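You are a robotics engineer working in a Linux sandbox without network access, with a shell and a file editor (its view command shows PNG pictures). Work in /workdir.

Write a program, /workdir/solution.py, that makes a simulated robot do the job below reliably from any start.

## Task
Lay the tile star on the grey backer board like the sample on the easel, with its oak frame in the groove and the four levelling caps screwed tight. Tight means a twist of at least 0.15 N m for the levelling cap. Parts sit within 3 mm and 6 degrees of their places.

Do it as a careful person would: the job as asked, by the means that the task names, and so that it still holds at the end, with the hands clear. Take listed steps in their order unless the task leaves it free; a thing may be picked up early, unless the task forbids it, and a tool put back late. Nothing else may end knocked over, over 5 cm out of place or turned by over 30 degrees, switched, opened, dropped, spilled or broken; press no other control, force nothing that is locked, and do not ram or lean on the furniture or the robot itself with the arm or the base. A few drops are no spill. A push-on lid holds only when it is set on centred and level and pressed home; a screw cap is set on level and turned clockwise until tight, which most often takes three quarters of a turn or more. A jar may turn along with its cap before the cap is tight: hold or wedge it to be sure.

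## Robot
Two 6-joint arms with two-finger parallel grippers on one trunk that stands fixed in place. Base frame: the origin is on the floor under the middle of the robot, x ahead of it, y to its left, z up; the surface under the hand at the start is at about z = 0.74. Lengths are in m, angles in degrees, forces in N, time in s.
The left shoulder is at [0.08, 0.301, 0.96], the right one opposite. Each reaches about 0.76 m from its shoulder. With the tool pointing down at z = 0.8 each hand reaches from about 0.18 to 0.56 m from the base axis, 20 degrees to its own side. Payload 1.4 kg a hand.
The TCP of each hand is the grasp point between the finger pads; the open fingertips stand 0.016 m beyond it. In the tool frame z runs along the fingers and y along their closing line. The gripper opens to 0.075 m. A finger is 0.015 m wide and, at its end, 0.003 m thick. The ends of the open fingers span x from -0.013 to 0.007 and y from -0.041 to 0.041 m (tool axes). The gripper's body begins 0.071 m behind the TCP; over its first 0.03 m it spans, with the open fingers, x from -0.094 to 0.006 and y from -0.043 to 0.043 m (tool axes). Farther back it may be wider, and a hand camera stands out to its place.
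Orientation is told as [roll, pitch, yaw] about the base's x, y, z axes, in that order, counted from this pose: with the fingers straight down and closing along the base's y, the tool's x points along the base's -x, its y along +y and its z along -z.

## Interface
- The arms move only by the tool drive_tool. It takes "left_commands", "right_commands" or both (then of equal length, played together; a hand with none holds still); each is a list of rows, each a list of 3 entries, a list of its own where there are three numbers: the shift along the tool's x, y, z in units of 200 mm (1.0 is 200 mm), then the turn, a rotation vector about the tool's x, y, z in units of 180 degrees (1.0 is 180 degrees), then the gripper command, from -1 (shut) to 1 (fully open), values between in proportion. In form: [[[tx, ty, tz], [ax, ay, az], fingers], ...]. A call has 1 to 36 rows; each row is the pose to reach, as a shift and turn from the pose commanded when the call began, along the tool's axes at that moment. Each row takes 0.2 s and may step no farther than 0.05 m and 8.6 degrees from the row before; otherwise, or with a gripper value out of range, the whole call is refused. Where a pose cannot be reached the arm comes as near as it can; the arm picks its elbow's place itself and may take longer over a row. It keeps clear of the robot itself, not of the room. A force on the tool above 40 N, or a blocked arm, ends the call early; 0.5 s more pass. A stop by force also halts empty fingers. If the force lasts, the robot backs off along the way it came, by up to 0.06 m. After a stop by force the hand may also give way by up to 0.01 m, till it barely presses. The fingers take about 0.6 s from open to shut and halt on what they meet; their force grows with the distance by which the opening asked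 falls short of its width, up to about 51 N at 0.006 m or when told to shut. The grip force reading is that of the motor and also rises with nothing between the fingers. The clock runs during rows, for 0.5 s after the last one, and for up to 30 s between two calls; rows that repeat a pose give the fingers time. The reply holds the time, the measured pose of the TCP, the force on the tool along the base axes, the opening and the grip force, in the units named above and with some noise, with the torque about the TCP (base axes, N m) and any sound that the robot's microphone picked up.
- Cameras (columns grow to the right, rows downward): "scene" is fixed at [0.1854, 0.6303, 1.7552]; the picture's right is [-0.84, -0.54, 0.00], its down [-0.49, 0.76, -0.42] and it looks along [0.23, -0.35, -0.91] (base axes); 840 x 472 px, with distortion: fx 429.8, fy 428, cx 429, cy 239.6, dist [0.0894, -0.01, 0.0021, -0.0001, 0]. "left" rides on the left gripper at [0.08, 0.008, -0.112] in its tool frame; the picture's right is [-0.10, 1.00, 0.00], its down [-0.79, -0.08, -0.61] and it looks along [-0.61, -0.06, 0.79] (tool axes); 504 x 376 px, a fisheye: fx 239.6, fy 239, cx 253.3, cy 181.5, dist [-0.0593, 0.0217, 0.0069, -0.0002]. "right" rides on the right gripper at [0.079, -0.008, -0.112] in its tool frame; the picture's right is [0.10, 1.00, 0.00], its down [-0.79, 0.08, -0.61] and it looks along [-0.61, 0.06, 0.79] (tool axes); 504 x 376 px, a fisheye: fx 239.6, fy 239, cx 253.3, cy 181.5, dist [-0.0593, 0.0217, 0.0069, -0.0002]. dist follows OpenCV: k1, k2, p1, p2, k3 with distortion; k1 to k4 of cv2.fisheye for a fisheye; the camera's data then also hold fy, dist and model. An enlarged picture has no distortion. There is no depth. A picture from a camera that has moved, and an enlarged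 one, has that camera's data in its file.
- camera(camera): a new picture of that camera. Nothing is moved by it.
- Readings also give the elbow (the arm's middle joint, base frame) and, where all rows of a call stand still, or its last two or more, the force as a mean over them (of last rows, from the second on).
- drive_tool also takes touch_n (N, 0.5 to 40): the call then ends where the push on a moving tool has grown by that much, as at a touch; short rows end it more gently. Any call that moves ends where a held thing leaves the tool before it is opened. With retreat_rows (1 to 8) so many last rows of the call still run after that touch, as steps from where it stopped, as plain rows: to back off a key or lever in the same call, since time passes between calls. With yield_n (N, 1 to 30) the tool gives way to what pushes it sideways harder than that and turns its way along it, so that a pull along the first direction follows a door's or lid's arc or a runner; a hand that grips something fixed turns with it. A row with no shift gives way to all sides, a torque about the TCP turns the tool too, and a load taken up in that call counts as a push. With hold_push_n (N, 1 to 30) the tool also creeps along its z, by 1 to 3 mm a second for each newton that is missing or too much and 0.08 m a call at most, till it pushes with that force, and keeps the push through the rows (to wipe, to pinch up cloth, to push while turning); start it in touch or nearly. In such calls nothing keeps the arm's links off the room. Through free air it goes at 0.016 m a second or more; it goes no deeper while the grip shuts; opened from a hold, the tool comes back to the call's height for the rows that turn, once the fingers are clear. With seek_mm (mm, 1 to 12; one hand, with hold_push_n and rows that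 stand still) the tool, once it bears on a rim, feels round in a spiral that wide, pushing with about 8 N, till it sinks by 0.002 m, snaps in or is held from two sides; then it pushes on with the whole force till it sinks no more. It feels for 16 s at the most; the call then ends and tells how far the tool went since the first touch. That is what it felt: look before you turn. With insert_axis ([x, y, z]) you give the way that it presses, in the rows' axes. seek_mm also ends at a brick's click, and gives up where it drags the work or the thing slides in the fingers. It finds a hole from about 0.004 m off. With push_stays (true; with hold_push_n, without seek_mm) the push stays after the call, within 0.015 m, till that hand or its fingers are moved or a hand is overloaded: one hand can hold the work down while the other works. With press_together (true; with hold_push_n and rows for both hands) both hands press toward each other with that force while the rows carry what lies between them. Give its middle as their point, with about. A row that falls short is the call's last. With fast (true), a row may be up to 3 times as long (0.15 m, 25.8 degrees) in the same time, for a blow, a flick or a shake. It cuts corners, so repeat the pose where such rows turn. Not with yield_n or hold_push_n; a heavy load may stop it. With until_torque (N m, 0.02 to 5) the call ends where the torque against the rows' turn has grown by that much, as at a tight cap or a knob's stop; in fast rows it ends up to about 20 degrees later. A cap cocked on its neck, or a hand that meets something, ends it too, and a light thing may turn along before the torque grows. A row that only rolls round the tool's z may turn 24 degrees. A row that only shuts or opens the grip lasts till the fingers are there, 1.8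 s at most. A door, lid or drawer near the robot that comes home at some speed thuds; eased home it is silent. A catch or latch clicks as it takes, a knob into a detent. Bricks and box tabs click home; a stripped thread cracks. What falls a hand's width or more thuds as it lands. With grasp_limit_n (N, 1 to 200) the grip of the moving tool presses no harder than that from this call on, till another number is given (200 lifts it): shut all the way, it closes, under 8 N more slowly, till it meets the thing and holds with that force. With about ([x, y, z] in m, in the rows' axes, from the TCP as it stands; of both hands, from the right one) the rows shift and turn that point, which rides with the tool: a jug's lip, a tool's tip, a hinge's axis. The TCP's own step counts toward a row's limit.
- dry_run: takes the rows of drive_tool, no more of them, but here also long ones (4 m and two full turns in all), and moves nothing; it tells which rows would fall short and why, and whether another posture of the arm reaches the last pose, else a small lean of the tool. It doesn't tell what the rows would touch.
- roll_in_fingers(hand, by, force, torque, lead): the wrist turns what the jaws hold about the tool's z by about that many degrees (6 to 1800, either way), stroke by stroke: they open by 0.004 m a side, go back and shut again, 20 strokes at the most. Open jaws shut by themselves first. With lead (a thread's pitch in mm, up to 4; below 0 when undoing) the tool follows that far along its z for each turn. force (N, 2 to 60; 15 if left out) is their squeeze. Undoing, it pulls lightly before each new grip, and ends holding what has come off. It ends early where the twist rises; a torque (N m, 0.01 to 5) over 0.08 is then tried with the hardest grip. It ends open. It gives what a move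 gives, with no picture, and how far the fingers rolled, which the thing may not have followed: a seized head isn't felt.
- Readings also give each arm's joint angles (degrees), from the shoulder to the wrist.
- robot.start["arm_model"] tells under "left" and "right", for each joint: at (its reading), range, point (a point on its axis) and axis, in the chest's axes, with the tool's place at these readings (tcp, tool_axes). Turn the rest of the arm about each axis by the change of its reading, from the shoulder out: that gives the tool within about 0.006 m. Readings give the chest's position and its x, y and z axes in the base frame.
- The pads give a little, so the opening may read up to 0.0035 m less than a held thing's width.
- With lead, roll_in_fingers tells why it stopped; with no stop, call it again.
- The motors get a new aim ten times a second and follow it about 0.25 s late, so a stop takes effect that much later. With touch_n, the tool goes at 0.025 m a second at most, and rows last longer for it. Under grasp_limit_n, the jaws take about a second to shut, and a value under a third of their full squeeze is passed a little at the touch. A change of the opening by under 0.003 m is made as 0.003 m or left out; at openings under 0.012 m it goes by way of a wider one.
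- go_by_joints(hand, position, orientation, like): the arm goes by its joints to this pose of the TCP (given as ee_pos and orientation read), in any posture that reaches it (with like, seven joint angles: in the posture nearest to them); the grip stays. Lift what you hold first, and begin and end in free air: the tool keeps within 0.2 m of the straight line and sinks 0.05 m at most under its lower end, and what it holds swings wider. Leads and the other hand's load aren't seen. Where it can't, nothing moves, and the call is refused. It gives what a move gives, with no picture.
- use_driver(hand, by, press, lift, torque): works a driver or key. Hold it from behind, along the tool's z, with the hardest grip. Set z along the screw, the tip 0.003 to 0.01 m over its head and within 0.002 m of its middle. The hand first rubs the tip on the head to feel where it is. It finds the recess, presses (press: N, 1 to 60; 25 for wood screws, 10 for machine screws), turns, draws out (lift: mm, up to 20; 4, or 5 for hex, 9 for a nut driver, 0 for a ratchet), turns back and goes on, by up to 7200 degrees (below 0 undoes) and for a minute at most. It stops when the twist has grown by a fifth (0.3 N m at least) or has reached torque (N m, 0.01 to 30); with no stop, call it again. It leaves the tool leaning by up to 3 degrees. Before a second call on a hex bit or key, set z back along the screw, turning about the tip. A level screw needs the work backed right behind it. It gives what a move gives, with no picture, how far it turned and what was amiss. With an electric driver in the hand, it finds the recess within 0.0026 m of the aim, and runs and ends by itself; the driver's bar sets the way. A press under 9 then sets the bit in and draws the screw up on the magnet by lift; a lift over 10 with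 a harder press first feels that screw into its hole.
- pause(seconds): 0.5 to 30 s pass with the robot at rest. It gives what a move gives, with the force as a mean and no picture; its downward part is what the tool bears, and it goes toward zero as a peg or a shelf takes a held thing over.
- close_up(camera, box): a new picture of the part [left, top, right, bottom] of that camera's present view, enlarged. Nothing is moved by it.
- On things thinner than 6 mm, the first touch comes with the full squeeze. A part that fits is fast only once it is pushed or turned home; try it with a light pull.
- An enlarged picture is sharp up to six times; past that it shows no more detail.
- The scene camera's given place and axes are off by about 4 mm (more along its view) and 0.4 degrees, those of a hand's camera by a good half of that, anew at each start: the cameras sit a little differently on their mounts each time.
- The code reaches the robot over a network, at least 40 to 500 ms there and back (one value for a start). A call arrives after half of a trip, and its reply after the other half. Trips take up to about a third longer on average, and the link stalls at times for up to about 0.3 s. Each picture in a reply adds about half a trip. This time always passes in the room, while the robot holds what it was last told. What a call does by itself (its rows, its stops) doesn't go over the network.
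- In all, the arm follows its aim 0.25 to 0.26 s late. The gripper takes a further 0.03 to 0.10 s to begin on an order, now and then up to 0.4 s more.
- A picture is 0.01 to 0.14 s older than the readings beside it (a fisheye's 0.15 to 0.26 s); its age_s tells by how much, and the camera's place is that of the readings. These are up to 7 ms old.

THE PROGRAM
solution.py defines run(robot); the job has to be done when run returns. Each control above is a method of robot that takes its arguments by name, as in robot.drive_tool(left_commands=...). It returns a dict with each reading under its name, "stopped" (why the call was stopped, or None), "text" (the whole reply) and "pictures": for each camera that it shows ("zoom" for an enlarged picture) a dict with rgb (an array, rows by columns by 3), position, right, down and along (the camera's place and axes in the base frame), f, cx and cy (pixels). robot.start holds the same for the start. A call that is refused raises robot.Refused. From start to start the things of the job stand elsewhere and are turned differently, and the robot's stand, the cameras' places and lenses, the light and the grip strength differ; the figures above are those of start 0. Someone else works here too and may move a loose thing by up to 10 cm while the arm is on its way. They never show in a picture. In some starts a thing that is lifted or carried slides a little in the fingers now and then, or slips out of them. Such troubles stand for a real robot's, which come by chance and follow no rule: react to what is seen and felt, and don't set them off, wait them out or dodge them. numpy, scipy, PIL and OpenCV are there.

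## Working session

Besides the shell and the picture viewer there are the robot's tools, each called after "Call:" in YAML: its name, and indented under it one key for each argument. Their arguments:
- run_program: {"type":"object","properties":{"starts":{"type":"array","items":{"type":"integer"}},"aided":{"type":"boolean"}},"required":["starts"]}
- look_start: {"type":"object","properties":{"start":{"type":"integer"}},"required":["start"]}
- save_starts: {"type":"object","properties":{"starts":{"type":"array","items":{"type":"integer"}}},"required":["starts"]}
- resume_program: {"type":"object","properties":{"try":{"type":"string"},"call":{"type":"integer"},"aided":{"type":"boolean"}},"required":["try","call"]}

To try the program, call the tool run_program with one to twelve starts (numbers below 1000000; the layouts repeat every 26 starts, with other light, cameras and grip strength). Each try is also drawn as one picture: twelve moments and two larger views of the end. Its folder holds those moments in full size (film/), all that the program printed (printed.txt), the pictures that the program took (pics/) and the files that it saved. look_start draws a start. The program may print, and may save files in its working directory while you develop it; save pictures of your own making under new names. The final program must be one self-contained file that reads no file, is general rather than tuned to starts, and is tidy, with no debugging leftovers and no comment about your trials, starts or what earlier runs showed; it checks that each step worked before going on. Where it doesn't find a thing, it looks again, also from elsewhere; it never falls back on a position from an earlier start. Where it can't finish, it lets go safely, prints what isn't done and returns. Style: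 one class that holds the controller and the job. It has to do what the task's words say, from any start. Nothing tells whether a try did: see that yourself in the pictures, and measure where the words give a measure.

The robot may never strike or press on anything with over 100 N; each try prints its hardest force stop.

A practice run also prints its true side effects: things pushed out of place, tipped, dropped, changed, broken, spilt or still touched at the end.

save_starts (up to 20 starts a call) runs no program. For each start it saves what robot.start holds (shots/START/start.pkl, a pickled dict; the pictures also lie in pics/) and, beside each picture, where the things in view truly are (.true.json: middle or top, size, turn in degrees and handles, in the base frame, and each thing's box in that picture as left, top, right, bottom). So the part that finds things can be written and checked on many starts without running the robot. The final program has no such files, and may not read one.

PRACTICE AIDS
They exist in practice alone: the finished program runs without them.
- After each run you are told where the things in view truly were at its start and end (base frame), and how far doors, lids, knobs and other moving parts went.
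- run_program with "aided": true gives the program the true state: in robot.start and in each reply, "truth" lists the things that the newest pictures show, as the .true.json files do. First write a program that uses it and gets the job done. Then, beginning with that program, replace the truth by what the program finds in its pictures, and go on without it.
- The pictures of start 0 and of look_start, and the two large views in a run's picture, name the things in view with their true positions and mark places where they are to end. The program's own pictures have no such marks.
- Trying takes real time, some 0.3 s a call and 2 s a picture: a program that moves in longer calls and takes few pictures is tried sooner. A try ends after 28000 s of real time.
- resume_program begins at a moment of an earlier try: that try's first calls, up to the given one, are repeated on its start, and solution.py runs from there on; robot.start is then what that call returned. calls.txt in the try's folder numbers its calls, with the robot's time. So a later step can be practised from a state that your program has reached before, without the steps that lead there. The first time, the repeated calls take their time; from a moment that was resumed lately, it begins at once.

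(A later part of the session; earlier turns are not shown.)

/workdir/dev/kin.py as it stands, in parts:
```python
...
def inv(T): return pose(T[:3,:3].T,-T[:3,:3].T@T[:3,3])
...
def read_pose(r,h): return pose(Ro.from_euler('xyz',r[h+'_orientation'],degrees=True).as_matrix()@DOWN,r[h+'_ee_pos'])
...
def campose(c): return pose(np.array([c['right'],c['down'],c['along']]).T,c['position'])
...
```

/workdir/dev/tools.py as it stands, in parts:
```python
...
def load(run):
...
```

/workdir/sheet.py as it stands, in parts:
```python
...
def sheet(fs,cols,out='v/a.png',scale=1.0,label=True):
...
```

Call:
run_program:
  starts: [9]

```text
start 9: the program ran to its end; ended at 20 s after 11 calls; force stops 0; side effects: none; picture: runs/009_start9/film.png
truly, at the start (base frame, m): blue and white tile middle [0.342, -0.082, 0.745], turned -153.0 degrees; green and white tile middle [0.319, -0.187, 0.745], turned -168.0 degrees; oak frame strip middle [0.483, 0.508, 0.752], turned -88.0 degrees; blue and white tile middle [0.386, 0.362, 0.745], turned -10.0 degrees; green and white tile middle [0.446, -0.248, 0.745], turned 69.0 degrees; oak frame strip middle [0.589, -0.297, 0.752], turned 55.0 degrees; blue and white tile middle [0.391, 0.173, 0.745], turned -139.0 degrees; green and white tile middle [0.468, -0.154, 0.745], turned 110.0 degrees; oak frame strip middle [0.642, 0.157, 0.752], turned 180.0 degrees; blue and white tile middle [0.34, 0.02, 0.745], turned -163.0 degrees; green and white tile middle [0.534, -0.511, 0.745], turned 131.0 degrees; oak frame strip middle [0.716, -0.219, 0.752], turned -74.0 degrees; levelling cap middle [0.366, 0.275, 0.751], turned -163.0 degrees; levelling cap middle [0.345, -0.484, 0.751], turned -77.0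 degrees; levelling cap middle [0.341, 0.454, 0.751], turned 67.0 degrees; levelling cap middle [0.469, -0.361, 0.751], turned -154.0 degrees
truly, at the end (base frame, m): blue and white tile middle [0.342, -0.082, 0.745], turned -153.0 degrees; green and white tile middle [0.319, -0.187, 0.745], turned -168.0 degrees; oak frame strip middle [0.483, 0.508, 0.752], turned -88.0 degrees; blue and white tile middle [0.386, 0.362, 0.745], turned -10.0 degrees; green and white tile middle [0.446, -0.248, 0.745], turned 69.0 degrees; oak frame strip middle [0.589, -0.297, 0.752], turned 55.0 degrees; blue and white tile middle [0.391, 0.173, 0.745], turned -139.0 degrees; green and white tile middle [0.468, -0.154, 0.745], turned 110.0 degrees; oak frame strip middle [0.642, 0.157, 0.752], turned 180.0 degrees; blue and white tile middle [0.34, 0.02, 0.745], turned -163.0 degrees; green and white tile middle [0.534, -0.511, 0.745], turned 131.0 degrees; oak frame strip middle [0.716, -0.219, 0.752], turned -74.0 degrees; levelling cap middle [0.366, 0.275, 0.751], turned -163.0 degrees; levelling cap middle [0.345, -0.484, 0.751], turned -77.0 degrees; levelling cap middle [0.341, 0.454, 0.751], turned 67.0 degrees; levelling cap middle [0.469, -0.361, 0.751], turned -154.0 degrees
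[14.04668042 33.20406441 78.26964501 69.61998872 22.99657652  2.79761547]
[  7.52170321  25.9190851   93.42524402  64.50038542  22.71507981
 -80.12735112]
[20.02643838 21.91839184 91.12275563 65.51334656 22.97819689 86.30154961]
```

```bash
cd /workdir; cat > fing.py <<'EOF'
from dev.tools import *
L=load('009');ims=[]
for n,a,r in L:
    if n=='drive_tool': T=read_pose(r,'left')
    if n=='close_up':
        p=r['pictures']['zoom'];C=campose(p);k=len(ims)
        s=0.00015 if k%2==0 else 0.0006
        u,v=np.meshgrid((np.arange(560)-280)*s,(np.arange(520)-(370 if k%2==0 else 450))*s)
        X=np.stack([u,0*u,v],-1) if k<2 else np.stack([0*u,u,v],-1)
        M=inv(C)@T;X=X@M[:3,:3].T+M[:3,3]
        im=cv2.remap(rgb(p)[:,:,::-1],(X[...,0]/X[...,2]*p['f']+p['cx']).astype(np.float32),(X[...,1]/X[...,2]*p['f']+p['cy']).astype(np.float32),cv2.INTER_CUBIC)
        im=(255*(im/255.)**0.55).astype(np.uint8)
        st=0.01 if k%2==0 else 0.05
        for i in range(-8,9):
            for j in range(-8,9): cv2.circle(im,(int(280+i*st/s),int((370 if k%2==0 else 450)+j*st/s)),3 if i==j==0 else 1,(0,0,255),-1)
        ims.append(im)
sheet(ims[::2]+ims[1::2],3)
EOF
python3 fing.py
```

```text
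(no output)
```

View /workdir/v/a.png

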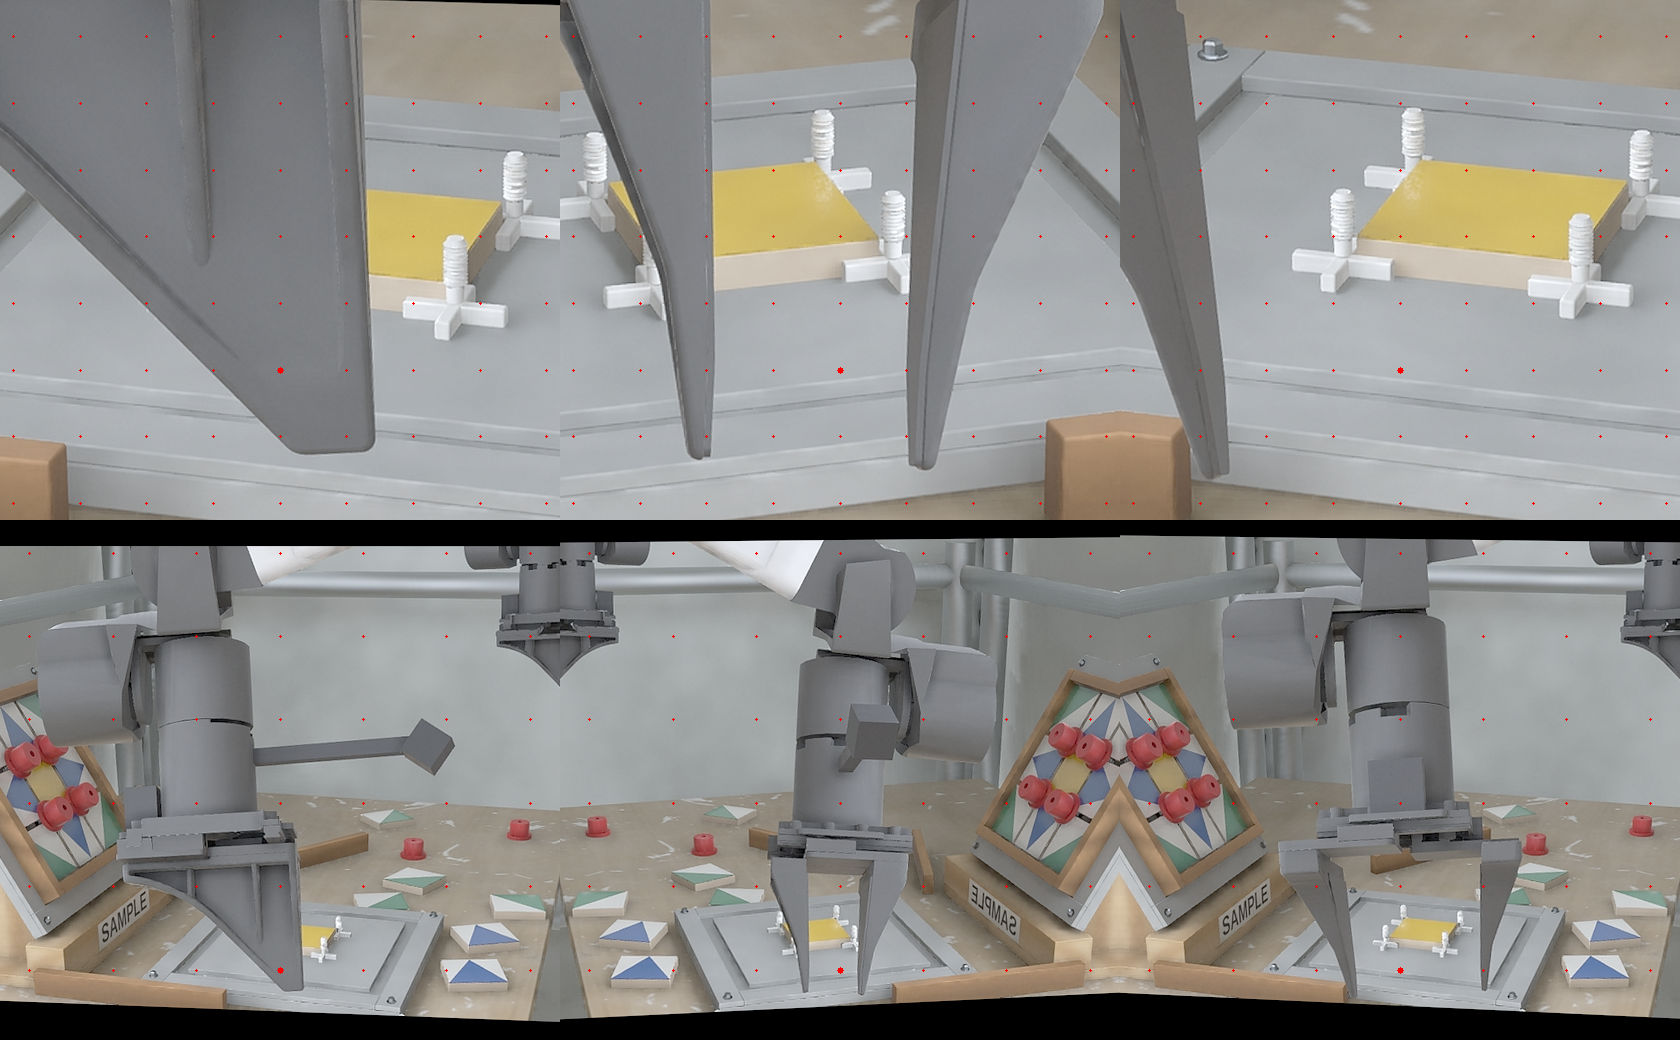

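```bash
cd /workdir && ls -R . | head -80 && cat dev/kin.py dev/ecommon.py
```

```text
.:
ba0.py
ba1.py
ba2.py
ba3.py
dev
fing.py
g0.py
g1.py
hy.py
kin0.py
lay.py
ortho.py
pics
runs
sheet.py
shots
solution.py
start0
v

./dev:
e1.py
e2.py
e3.py
e4.py
e5.py
ecommon.py
kin.py
plot.py
tools.py

./pics:

./runs:
002_start1
004_start9
005_start9
006_start11
007_start11
008_start1
008_start10
008_start13
008_start14
008_start17
008_start2
008_start21
008_start22
008_start24
008_start4
008_start5
008_start6
009_start9

./runs/002_start1:
pics

./runs/002_start1/pics:
000_left.json
000_left.png
000_right.json
000_right.png
000_scene.json
000_scene.png

./runs/004_start9:
calls.txt
film
film.png
pics
printed.txt
solution.py

./runs/004_start9/film:
00_0s.png
01_0s.png
02_0s.png
03_6s.png
04_6s.png
import numpy as np, cv2, pickle, time
from scipy.spatial.transform import Rotation as Ro
DOWN = np.diag([-1.0, 1.0, -1.0])
def rx(a): c,s=np.cos(a),np.sin(a); return np.array([[1,0,0],[0,c,-s],[0,s,c]])
def ry(a): c,s=np.cos(a),np.sin(a); return np.array([[c,0,s],[0,1,0],[-s,0,c]])
def rz(a): c,s=np.cos(a),np.sin(a); return np.array([[c,-s,0],[s,c,0],[0,0,1]])
def pose(R=np.eye(3),p=(0,0,0)):
    T=np.eye(4);T[:3,:3]=R;T[:3,3]=p;return T
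def inv(T): return pose(T[:3,:3].T,-T[:3,:3].T@T[:3,3])
def rotvec(R): return Ro.from_matrix(R).as_rotvec()
def rot(v): return Ro.from_rotvec(v).as_matrix()
SIDE={'left':1,'right':-1}
FORE=np.array([0.245,0,0.06])
LO=np.radians([-148,-88,2,-88,-88,-118]);HI=np.radians([148,118,175,88,88,118])
def chain(h,q):
    R=rz(q[0]);p=np.array([0.06,0.3*SIDE[h],0.96]);P=[p];A=[R[:,2]]
    p=p+R@[0.02,0,0];R=R@ry(q[1]);P.append(p);A.append(R[:,1])
    p=p+R@[0,0,0.264];R=R@ry(q[2]-np.pi/2);P.append(p);A.append(R[:,1])
    p=p+R@FORE;R=R@ry(q[3]-np.pi/2);P.append(p);A.append(R[:,1])
    p=p+R@[0,0,-0.074];R=R@rx(q[4]);P.append(p);A.append(R[:,0])
    R=R@rz(q[5]);P.append(p);A.append(R[:,2])
    return np.array(P),np.array(A),pose(R@DOWN,p+R@[-0.044,0,-0.1663])
def fk(h,q): return chain(h,q)[2]
def ik(h,T):
    R=T[:3,:3]@DOWN; w=T[:3,3]-R@[-0.044,0,-0.1663]-[0.06,0.3*SIDE[h],0.96]
    a=np.arctan2(w[1],w[0]); R=rz(-a)@R; z=R[:,2]
    roll=-np.arcsin(z[1]); pitch=np.arctan2(z[0],z[2])
    S=rx(-roll)@ry(-pitch)@R; spin=np.arctan2(S[1,0],S[0,0])
    x=np.hypot(w[0],w[1])-0.02+0.074*np.sin(pitch); y=w[2]+0.074*np.cos(pitch)
    L=np.linalg.norm(FORE); d=np.hypot(x,y); c=(d*d-0.264**2-L*L)/(2*0.264*L)
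    if abs(c)>1: return None
    bend=np.arccos(c); q2=np.arctan2(x,y)-np.arctan2(L*np.sin(bend),0.264+L*np.cos(bend))
    q3=bend+np.arctan2(0.06,0.245)
    return np.array([a,q2,q3,pitch+np.pi-q2-q3,roll,spin])
def read_pose(r,h): return pose(Ro.from_euler('xyz',r[h+'_orientation'],degrees=True).as_matrix()@DOWN,r[h+'_ee_pos'])
def read_q(r,h):
    j=r[h+'_joint angles'];s=SIDE[h]
    return np.radians([-s*j[0],j[1],j[3],j[4],s*(j[5]-90),s*j[6]])
def tool(p,yaw=0,lean=0,roll=0):
    return pose(rz(np.radians(yaw))@ry(-np.radians(lean))@rx(np.radians(roll))@DOWN,p)
def campose(c): return pose(np.array([c['right'],c['down'],c['along']]).T,c['position'])
class Log:
    def __init__(s,robot): s.r=robot;s.L=[];s.Refused=robot.Refused;s.start=robot.start;s.add('start',{},robot.start)
    def add(s,n,k,r):
        d={a:b for a,b in r.items() if a not in('pictures',)}
        d['pictures']={c:{a:b for a,b in p.items() if a!='rgb'} for c,p in r.get('pictures',{}).items()}
        s.L.append((n,k,d))
    def __getattr__(s,n):
        def f(**k):
            r=getattr(s.r,n)(**k);s.add(n,k,r);return r
        return f
    def note(s,**k): s.L.append(('note',k,{}))
    def save(s): pickle.dump(s.L,open('log.pkl','wb'))
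def run(robot):
    rb=Log(robot)
    try: main(rb)
    finally: rb.save()
cmd={}
def gj(rb,h,T):
    r=rb.go_by_joints(hand=h,position=T[:3,3].tolist(),orientation=Ro.from_matrix(T[:3,:3]@DOWN).as_euler('xyz',degrees=True).tolist())
    cmd[h]=T; rb.note(h=h,cmd=T);return r
def go(rb,h,T,hold=1,g=1,tag='',**kw):
    q0=ik(h,cmd[h]);q1=ik(h,T)
    n=1
    while True:
        Ts=[fk(h,q0+(q1-q0)*i/n) for i in range(n+1)]
        if all(np.linalg.norm(a[:3,3]-b[:3,3])<0.04 and np.linalg.norm(rotvec(a[:3,:3].T@b[:3,:3]))<np.radians(8) for a,b in zip(Ts,Ts[1:])): break
        n+=1
    Ts=Ts[1:]+[T]*hold
    rows=[[(D[:3,3]/0.2).tolist(),(rotvec(D[:3,:3])/np.pi).tolist(),g] for D in [inv(cmd[h])@t for t in Ts]]
    r=rb.drive_tool(**{h+'_commands':rows},**kw)
    cmd[h]=T;rb.note(h=h,cmd=T,tag=tag)
    return r
def show(r,h,t=''):
    print(t,r['stopped'],r[h+'_ee_pos'],r[h+'_orientation'],'F',r[h+'_contact_force'],r.get(h+'_mean force'),'M',r[h+'_moment'],r[h+'_opening'],r[h+'_grasp_force'],r['time'])
    x=[l for l in r['text'].split('\n') if not l.startswith(('left_','right_','chest','time','left joints','right joints'))]
    if x: print('    ',x)
def px(cam,p):
    X=(inv(campose(cam))@np.r_[p,1])[:3];return np.array([X[0]/X[2]*cam['f']+cam['cx'],X[1]/X[2]*cam['f']+cam['cy']])
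```

View /workdir/start0/pics/000_scene.png

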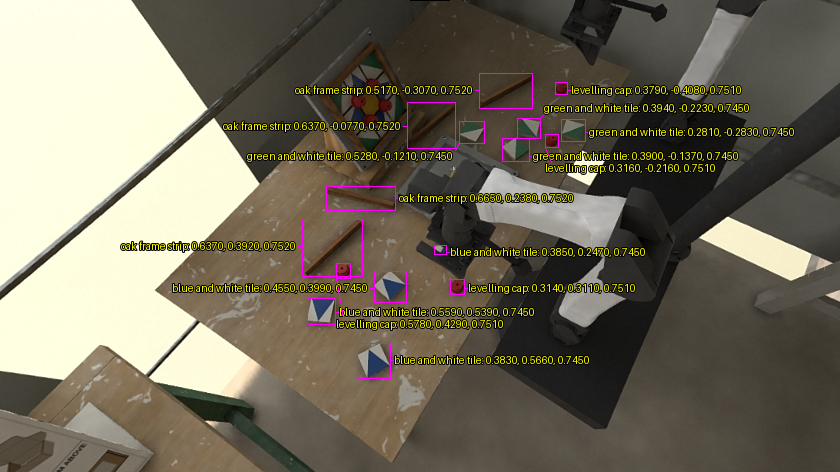

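```bash
cd /workdir && cat ba1.py && cat ba3.py && cat dev/e4.py dev/tools.py sheet.py && cat shots/0/pics/000_scene.true.json | head -60
```

```text
from dev.tools import *
from scipy.optimize import least_squares
V=pickle.load(open('v/V.pkl','rb'))
def sq(s,z): 
    c=[(s,s,z),(-s,s,z),(-s,-s,z),(s,-s,z)];return [(c[i],c[i-1]) for i in range(4)]
def proj(v,X):
    return np.stack([X[...,0]/X[...,2]*v['p']['f']+v['p']['cx'],X[...,1]/X[...,2]*v['p']['f']+v['p']['cy']],-1)
def tf(T,X): return X@T[:3,:3].T+T[:3,3]
G=dict(bed=0.089,gro=0.103,out=0.127,dep=0.005,th=0.013,yh=0.010,y=0.028,cw=0.0018,cl=0.013,ch=0.004,pit=0.03)
def model(G):
    S=[];
    def add(segs,n,nm):
        for a,b in segs:
            a=np.array(a);b=np.array(b)
            for t in (np.arange(n)+.5)/n: S.append((a+(b-a)*t,(b-a)/np.linalg.norm(b-a),nm))
    add(sq(G['y'],G['yh']),7,'y');add(sq(G['y'],0),7,'yb');add(sq(G['bed'],0),18,'bed');add(sq(G['gro'],0),20,'gro');add(sq(G['out'],0),22,'out')
    add(sq(G['bed'],-G['dep']),18,'bedb');add(sq(G['gro'],-G['dep']),20,'grob');add(sq(G['out'],-G['th']),22,'outb')
    return np.array([s[0] for s in S]),np.array([s[1] for s in S]),np.array([s[2] for s in S])
def boxes(G):
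    b=[([-G['y']]*2+[0],[G['y']]*2+[G['yh']]),([-G['bed']]*2+[-.01],[G['bed']]*2+[0]),([-G['out']]*2+[-G['th']],[G['out']]*2+[-G['dep']])]
    o,g=G['out'],G['gro']
    b+=[([g,-o,-.01],[o,o,0]),([-o,-o,-.01],[-g,o,0]),([-o,g,-.01],[o,o,0]),([-o,-o,-.01],[o,-g,0])]
    for sx in(1,-1):
        for sy in (1,-1): b.append(([.03*sx-.004,.03*sy-.004,0],[.03*sx+.004,.03*sy+.004,.025]));b.append(([.03*sx-.014,.03*sy-.003,0],[.03*sx+.014,.03*sy+.003,.005]));b.append(([.03*sx-.003,.03*sy-.014,0],[.03*sx+.003,.03*sy+.014,.005]))
    return np.array(b)
def vis(X,o,b):
    d=o-X;lo=(b[None,:,0]+2e-4-X[:,None])/d[:,None];hi=(b[None,:,1]-2e-4-X[:,None])/d[:,None]
    t0=np.minimum(lo,hi).max(2);t1=np.maximum(lo,hi).min(2)
    return ~((t1>np.maximum(t0,0))).any(1)
masks={}
for h in SIDE:
    m=np.array([v['im'] for v in V if v['h']==h]).astype(float).mean(3)
    masks[h]=cv2.dilate((np.percentile(m,85,axis=0)<70).astype(np.uint8),np.ones((9,9)));masks[h][:250]=0
def measure(v,T,G,rng,sig):
    X,D,N=model(G);Xc=tf(T,X);u=proj(v,Xc);t=proj(v,tf(T,X+D*1e-3))-u;t/=np.linalg.norm(t,axis=1)[:,None];n=t[:,::-1]*[1,-1]
    ok=(u>6).all(1)&(u<497).all(1)&(Xc[:,2]>0.03)&vis(X,inv(T)[:3,3],boxes(G))
    ok[ok]&=masks[v['h']][u[ok,1].astype(int),u[ok,0].astype(int)]==0
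    i=np.where(ok)[0];s=np.arange(-rng-1,rng+1.01,0.5);a=np.arange(-4,5,1.)
    P=(u[i,None,None]+n[i,None,None]*s[None,:,None,None]+t[i,None,None]*a[None,None,:,None]).astype(np.float32)
    pr=cv2.remap(v['f'],P[...,0].reshape(len(i),-1),P[...,1].reshape(len(i),-1),cv2.INTER_LINEAR,borderMode=cv2.BORDER_REPLICATE).reshape(len(i),len(s),len(a),3).mean(2)
    g=np.linalg.norm(pr[:,2:]-pr[:,:-2],axis=2);s=s[1:-1]
    pk=(g[:,1:-1]>=g[:,2:])&(g[:,1:-1]>g[:,:-2])
    sc=np.where(pk,np.sqrt(g[:,1:-1])*np.exp(-s[1:-1]**2/2/sig**2),0);k=sc.argmax(1)+1;r=np.arange(len(i))
    d=s[k]+0.25*(g[r,k-1]-g[r,k+1])/(g[r,k-1]-2*g[r,k]+g[r,k+1]-1e-6);w=np.clip(g[r,k]/8,0,1)*(sc.max(1)>0)*(g[r,k]>2)
    return i,n[i],(u[i]*n[i]).sum(1)+d,w
def dT(x): return pose(rot(x[:3]),x[3:6])
B=pose(rz(0.03),[0.509,-0.003,0.753])
def score(v,T):
    X,D,N=model(G);u=proj(v,tf(T,X));t=proj(v,tf(T,X+D*1e-3))-u;t/=np.linalg.norm(t,axis=1)[:,None]
    ok=(u>3).all(1)&(u<500).all(1)&np.isin(N,['y','bed','gro','out']);u=u[ok].astype(int);t=t[ok];ok=masks[v['h']][u[:,1],u[:,0]]==0;u=u[ok];t=t[ok]
    g=np.linalg.norm(v['gx'][u[:,1],u[:,0]]*t[:,1:]-v['gy'][u[:,1],u[:,0]]*t[:,:1],axis=1)
    return np.minimum(g,12).sum()/(len(g)+20)
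def track(v,T,sched):
    X=model(G)[0]
    for rng,sig in sched:
        i,n,c,w=measure(v,T,G,rng,sig)
        f=lambda x:np.r_[w*((proj(v,tf(T@dT(x),X[i]))*n).sum(1)-c),x*[30,30,30,100,100,100]]
        r=least_squares(f,np.zeros(6),loss='cauchy',f_scale=max(.4,sig/4),x_scale=.01);T=T@dT(r.x)
    return T,np.median(np.abs(r.fun[:-6][w>.5]))
from scipy import ndimage as ni
for v in V:
    v['f']=cv2.GaussianBlur(v['im'].astype(np.float32),(0,0),0.6);v['gx']=cv2.Sobel(v['f'],-1,1,0)/8;v['gy']=cv2.Sobel(v['f'],-1,0,1)/8
    T=inv(v['C'])@B
    f=v['f'];m=(f[...,0]>125)&(f[...,0]-f[...,2]>25)&((f[...,0]>190)|(f[...,2]<f[...,0]*.45))&(f[...,1]>f[...,0]*.7);m=ni.binary_opening(m,iterations=3)
    l,k=ni.label(m);u0=proj(v,tf(T,np.array([0,0,.01])))
    cs=[np.array(c[::-1]) for j,c in enumerate(ni.center_of_mass(m,l,range(1,k+1))) if (l==j+1).sum()>300]
    if cs:
        c=min(cs,key=lambda c:np.linalg.norm(c-u0))
        if np.linalg.norm(c-u0)<110:
            a=np.r_[(u0-[v['p']['cx'],v['p']['cy']])/v['p']['f'],1];b=np.r_[(c-[v['p']['cx'],v['p']['cy']])/v['p']['f'],1]
            T=pose(rot(np.cross(a/np.linalg.norm(a),b/np.linalg.norm(b))))@T
    best=[]
    for a in(-.05,0,.05):
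      for sc in(.96,1,1.04,1.08):
        T0=T@pose(rz(a));T0[:3,3]*=sc
        T1,e=track(v,T0,[(16,10),(10,6),(6,3),(3,2)]);best.append((score(v,T1),e,T1))
    v['s'],e,v['T']=max(best,key=lambda b:b[0]);print(round(v['s'],1),round(e,2),end=' | ')
good=[v for v in V if v['s']>5]
keys=['bed','gro','out','dep','th','yh']
for it in range(5):
    M=[measure(v,v['T'],G,4,2.5) for v in good]
    for k in range(3):
        X=model(G)[0];dX=[(model({**G,q:G[q]+1e-5})[0]-X)/1e-5 for q in keys]
        H=np.zeros((len(keys),)*2);g=np.zeros(len(keys));keep=[]
        for v,(i,n,c,w) in zip(good,M):
            f=lambda T,X:(proj(v,tf(T,X[i]))*n).sum(1)-c
            r=f(v['T'],X);W=w/(1+(r/.5)**2)
            Jp=np.array([(f(v['T']@dT(e*1e-6),X)-r)/1e-6 for e in np.eye(6)]).T;Jg=np.array([(f(v['T'],X+d*1e-6)-r)/1e-6 for d in dX]).T
            A=np.linalg.inv(Jp.T*W@Jp);C=Jg.T*W@Jp;H+=Jg.T*W@Jg-C@A@C.T;g+=Jg.T*W@r-C@A@(Jp.T*W@r);keep.append((A,C,Jp.T*W@r))
        x=-np.linalg.solve(H,g)
        for q,d in zip(keys,x):G[q]+=d
        for v,(A,C,b) in zip(good,keep): v['T']=v['T']@dT(-A@(b+C.T@x));v['cov']=A
    print({k:round(G[k]*1000,2) for k in keys})
pickle.dump([{k:v[k] for k in('h','p','C','im','tcp','cmd','T','s','cov')} for v in good],open('v/V2.pkl','wb'));print(len(good))
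ims=[]
for v in V[::5]:
    im=v['im'][:,:,::-1].copy();i,n,c,w=measure(v,v['T'],G,3,2)
    for u in proj(v,tf(v['T'],model(G)[0][i])): cv2.circle(im,tuple(np.round(u).astype(int)),1,(0,0,255),-1)
    ims.append(im)
sheet(ims,3,scale=0.8)
from dev.plot import plot
ims=[]
from dev.tools import *
from scipy.optimize import least_squares
V=pickle.load(open('v/V2.pkl','rb'))
def dT(x): return pose(rot(x[:3]),x[3:6])
def lg(T): return np.r_[rotvec(T[:3,:3]),T[:3,3]]
def grav(h,q):
    P,A,T=chain(h,q)
    ms=[(1,(P[1]+P[2])/2,1.5),(2,(P[2]+P[3])/2,1.0),(3,(P[3]+P[4])/2,0.45),(4,P[4],0.4),(5,(T@[-.04,0,-.09,1])[:3],0.6)]
    return np.array([sum(np.cross(c-P[j],[0,0,-9.81*m])@A[j] for k,c,m in ms if k>=j) for j in range(6)])
for h in SIDE:
    W=[v for v in V if v['h']==h and v['s']>7.5]
    M=np.mean([inv(v['tcp'])@v['C'] for v in W],0);M[:3,:3]=Ro.from_matrix(M[:3,:3]).as_matrix()
    for v in W:
        v['q']=ik(h,v['C']@inv(M))
        if v['q'] is None: v['q']=ik(h,v['tcp'])
        v['q']=ik(h,v['tcp']);v['e']=ik(h,v['cmd'])-v['q'];v['g']=grav(h,v['q'])
    B0=pose(rz(0.03),[0.509,-0.003,0.756])
    def res(x,use):
        r=[]
        for v in W:
            q=v['q']+x[:6]+use[0]*x[18:24]*v['g']+use[1]*x[24:30]*np.tanh(v['g']/0.05)+use[2]*x[30:36]*np.tanh(v['e']/0.002)+use[3]*x[36:42]*(v['q']-np.mean([w['q'] for w in W],0))
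            T=fk(h,q)@dT(x[6:12]);E=lg(inv(T)@B0@dT(x[12:18])@inv(v['T'])@inv(M))
            r.append(np.r_[E[:3]/0.003,E[3:]/0.0006])
        return np.r_[np.ravel(r),x[:6]/0.05,x[6:9]/0.005,x[9:12]/0.003,x[12:14]/0.002,x[14]/0.1,x[15:17]/0.01,x[17]/0.002,x[18:24]/0.03,x[24:36]/0.02,x[36:42]/0.03]
    use=(1,0,1,0)
    r=least_squares(res,np.zeros(42),args=(use,),x_scale=.01,loss='cauchy',f_scale=2)
    E=r.fun[:6*len(W)].reshape(-1,6);W=[w for w,e in zip(W,E) if np.abs(e).max()<6]
    for use in [(0,0,0,0),(0,0,1,0),(1,0,1,0)]:
        r=least_squares(res,np.zeros(42),args=(use,),x_scale=.01,loss='soft_l1',f_scale=2);x=r.x
        E=r.fun[:6*len(W)].reshape(-1,6)*([np.degrees(.003)]*3+[.6]*3)
        print(h,len(W),use,'rms',E.std(0).round(2),'off',np.degrees(x[:6]).round(2),'mount',np.degrees(x[6:9]).round(2),(x[9:12]*1e3).round(1),'B',(x[15:18]*1e3).round(1),np.degrees(x[18:24]).round(2),np.degrees(x[30:36]).round(2))
    D=np.array([np.degrees(ik(h,B0@dT(x[12:18])@inv(v['T'])@inv(M)@inv(dT(x[6:12])))-v['q']) for v in W])
    ims+=[plot([([np.degrees(v['e'][j]) for v in W],D[:,j])],f'{h} j{j} vs e') for j in range(6)]+[plot([([np.degrees(v['q'][j]) for v in W],D[:,j])],f'{h} j{j} vs q') for j in range(6)]
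sheet(ims,6)
def go2(rb,T,g):
    n=1
    while True:
        Ts={h:[fk(h,ik(h,cmd[h])+(ik(h,T[h])-ik(h,cmd[h]))*i/n) for i in range(n+1)] for h in T}
        if all(np.linalg.norm(a[:3,3]-b[:3,3])<0.04 and np.linalg.norm(rotvec(a[:3,:3].T@b[:3,:3]))<np.radians(8) for h in T for a,b in zip(Ts[h],Ts[h][1:])): break
        n+=1
    r=rb.drive_tool(**{h+'_commands':[[(D[:3,3]/0.2).tolist(),(rotvec(D[:3,:3])/np.pi).tolist(),g] for D in [inv(cmd[h])@t for t in Ts[h][1:]+[T[h]]]] for h in T})
    for h in T: cmd[h]=T[h];rb.note(h=h,cmd=T[h])
    if r['stopped']: print(r['stopped'])
def polar(h,az,rad,z,lean,spin=0):
    s=SIDE[h];a=np.radians(az*s)
    return pose(rz(a)@ry(-np.radians(lean))@rz(np.radians(spin*s))@DOWN,[0.06+rad*np.cos(a),0.3*s+rad*np.sin(a),z])
def main(rb):
    for h in SIDE: gj(rb,h,polar(h,25,0.28,0.96,0))
    go2(rb,{h:polar(h,30,0.27,0.96,-8,-15) for h in SIDE},1)
    sc=rb.start['pictures']['scene']
    U=np.array([px(sc,[x,y,z]) for x in(0.22,0.85) for y in(-0.65,0.6) for z in(0.74,)]);lo=np.clip(U.min(0),0,[839,471]);hi=np.clip(U.max(0),0,[839,471])
    rb.close_up(camera='scene',box=[int(v) for v in(*lo,*hi)])
    U=np.array([px(sc,[x,y,z]) for x in(0.62,0.85) for y in(-0.2,0.2) for z in(0.74,1.0)]);lo=np.clip(U.min(0),0,[839,471]);hi=np.clip(U.max(0),0,[839,471])
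    rb.close_up(camera='scene',box=[int(v) for v in(*lo,*hi)])
    box=[100,0,405,250]
    for h in SIDE: rb.close_up(camera=h,box=box)
    go2(rb,{h:polar(h,5,0.44,0.95,8) for h in SIDE},1)
    for h in SIDE: rb.close_up(camera=h,box=box)
    for h in SIDE:
        for a in[(-25,0.30,0.96,-5,-25),(-28,0.46,0.95,10,10)]:
            go2(rb,{h:polar(h,*a)},1);rb.close_up(camera=h,box=box)
        go2(rb,{h:polar(h,10,0.3,0.96,0)},1)
import sys,glob,json
sys.path.insert(0,'/workdir/dev');sys.path.insert(0,'/workdir')
from kin import *
from sheet import sheet
np.set_printoptions(precision=4,suppress=True,linewidth=200)
def load(run):
    run=glob.glob(f'/workdir/runs/{run}*')[0]
    L=pickle.load(open(run+'/log.pkl','rb'))
    fs=[f for f in sorted(glob.glob(run+'/pics/*.png'),key=lambda f:int(f.split('/')[-1].split('_')[0])) if '/000_' not in f]
    k=0
    for n,a,r in L[1:]:
        for c,p in r.get('pictures',{}).items():
            p['file']=fs[k];k+=1
    return L
def rgb(p): return cv2.imread(p['file'])[:,:,::-1].copy()
import cv2,numpy as np,sys,glob
def sheet(fs,cols,out='v/a.png',scale=1.0,label=True):
    ims=[cv2.imread(f) if isinstance(f,str) else f for f in fs]
    ims=[cv2.resize(i,None,fx=scale,fy=scale,interpolation=cv2.INTER_AREA if scale<1 else cv2.INTER_CUBIC) for i in ims]
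    H=max(i.shape[0] for i in ims);W=max(i.shape[1] for i in ims)
    S=np.zeros((H*((len(ims)+cols-1)//cols),W*min(cols,len(ims)),3),np.uint8)
    for k,i in enumerate(ims):
        if label and isinstance(fs[k],str): cv2.putText(i,fs[k].split('/')[-1][:-4],(3,14),0,0.45,(0,255,255),1)
        S[k//cols*H:k//cols*H+i.shape[0],k%cols*W:k%cols*W+i.shape[1]]=i
    cv2.imwrite(out,S)
if __name__=='__main__': sheet(sys.argv[3:],int(sys.argv[1]),scale=float(sys.argv[2]))
{"time_s": 0.0, "things": [{"name": "blue and white tile", "centre": [0.385, 0.247, 0.745], "size": [0.056, 0.056, 0.01], "yaw": -25.0, "tilt": 0, "foot_top_z": [0.74, 0.75], "box": [434, 245, 446, 254]}, {"name": "green and white tile", "centre": [0.394, -0.223, 0.745], "size": [0.056, 0.056, 0.01], "yaw": 17.0, "tilt": 0, "foot_top_z": [0.74, 0.75], "box": [517, 118, 540, 138]}, {"name": "oak frame strip", "centre": [0.665, 0.238, 0.752], "size": [0.191, 0.012, 0.024], "yaw": -162.0, "tilt": 0, "foot_top_z": [0.74, 0.764], "box": [326, 186, 395, 210]}, {"name": "blue and white tile", "centre": [0.559, 0.539, 0.745], "size": [0.056, 0.056, 0.01], "yaw": 28.0, "tilt": 0, "foot_top_z": [0.74, 0.75], "box": [307, 298, 335, 324]}, {"name": "green and white tile", "centre": [0.281, -0.283, 0.745], "size": [0.056, 0.056, 0.01], "yaw": 102.0, "tilt": 0, "foot_top_z": [0.74, 0.75], "box": [561, 119, 585, 141]}, {"name": "oak frame strip", "centre": [0.637, -0.077, 0.752], "size": [0.191, 0.012, 0.024], "yaw": -100.0, "tilt": 0, "foot_top_z": [0.74, 0.764], "box": [407, 102, 455, 148]}, {"name": "blue and white tile", "centre": [0.455, 0.399, 0.745], "size": [0.056, 0.056, 0.01], "yaw": -100.0, "tilt": 0, "foot_top_z": [0.74, 0.75], "box": [374, 271, 406, 302]}, {"name": "green and white tile", "centre": [0.39, -0.137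, 0.745], "size": [0.056, 0.056, 0.01], "yaw": 161.0, "tilt": 0, "foot_top_z": [0.74, 0.75], "box": [502, 138, 529, 161]}, {"name": "oak frame strip", "centre": [0.637, 0.392, 0.752], "size": [0.191, 0.012, 0.024], "yaw": 81.0, "tilt": 0, "foot_top_z": [0.74, 0.764], "box": [302, 219, 362, 276]}, {"name": "blue and white tile", "centre": [0.383, 0.566, 0.745], "size": [0.056, 0.056, 0.01], "yaw": -119.0, "tilt": 0, "foot_top_z": [0.74, 0.75], "box": [357, 343, 390, 378]}, {"name": "green and white tile", "centre": [0.528, -0.121, 0.745], "size": [0.056, 0.056, 0.01], "yaw": -86.0, "tilt": 0, "foot_top_z": [0.74, 0.75], "box": [459, 121, 484, 143]}, {"name": "oak frame strip", "centre": [0.517, -0.307, 0.752], "size": [0.191, 0.012, 0.024], "yaw": 66.0, "tilt": 0, "foot_top_z": [0.74, 0.764], "box": [479, 73, 532, 108]}, {"name": "levelling cap", "centre": [0.578, 0.429, 0.751], "size": [0.034, 0.032, 0.022], "yaw": 105.0, "tilt": 0, "foot_top_z": [0.74, 0.762], "box": [336, 263, 350, 278]}, {"name": "levelling cap", "centre": [0.316, -0.216, 0.751], "size": [0.034, 0.032, 0.022], "yaw": 92.0, "tilt": 0, "foot_top_z": [0.74, 0.762], "box": [545, 134, 558, 147]}, {"name": "levelling cap", "centre": [0.314, 0.311, 0.751], "size": [0.034, 0.032, 0.022], "yaw": 4.0, "tilt": 0, "foot_top_z": [0.74, 0.762], "box": [450, 279, 464, 294]}, {"name": "levelling cap", "centre": [0.379, -0.408, 0.751], "size": [0.034, 0.032, 0.022], "yaw": 81.0, "tilt": 0, "foot_top_z": [0.74, 0.762], "box": [555, 82, 567, 94]}]}
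```

```bash
cd /workdir && ls runs/005_start9/pics | head -20; ls runs/008_start1/pics runs/008_start1; python3 sheet.py 4 0.8 $(ls runs/008_start13/pics/*zoom*.png | tail -8)
```

```text
000_left.json
000_left.png
000_right.json
000_right.png
000_scene.json
000_scene.png
006_zoom.json
006_zoom.png
008_zoom.json
008_zoom.png
011_zoom.json
011_zoom.png
013_zoom.json
013_zoom.png
016_zoom.json
016_zoom.png
018_zoom.json
018_zoom.png
019_left.json
019_left.png
runs/008_start1:
calls.txt
film
film.png
log.pkl
pics
printed.txt
solution.py

runs/008_start1/pics:
000_left.json
000_left.png
000_right.json
000_right.png
000_scene.json
000_scene.png
004_zoom.json
004_zoom.png
005_zoom.json
005_zoom.png
007_zoom.json
007_zoom.png
008_zoom.json
008_zoom.png
010_zoom.json
010_zoom.png
011_zoom.json
011_zoom.png
014_zoom.json
014_zoom.png
016_zoom.json
016_zoom.png
020_zoom.json
020_zoom.png
022_zoom.json
022_zoom.png
```

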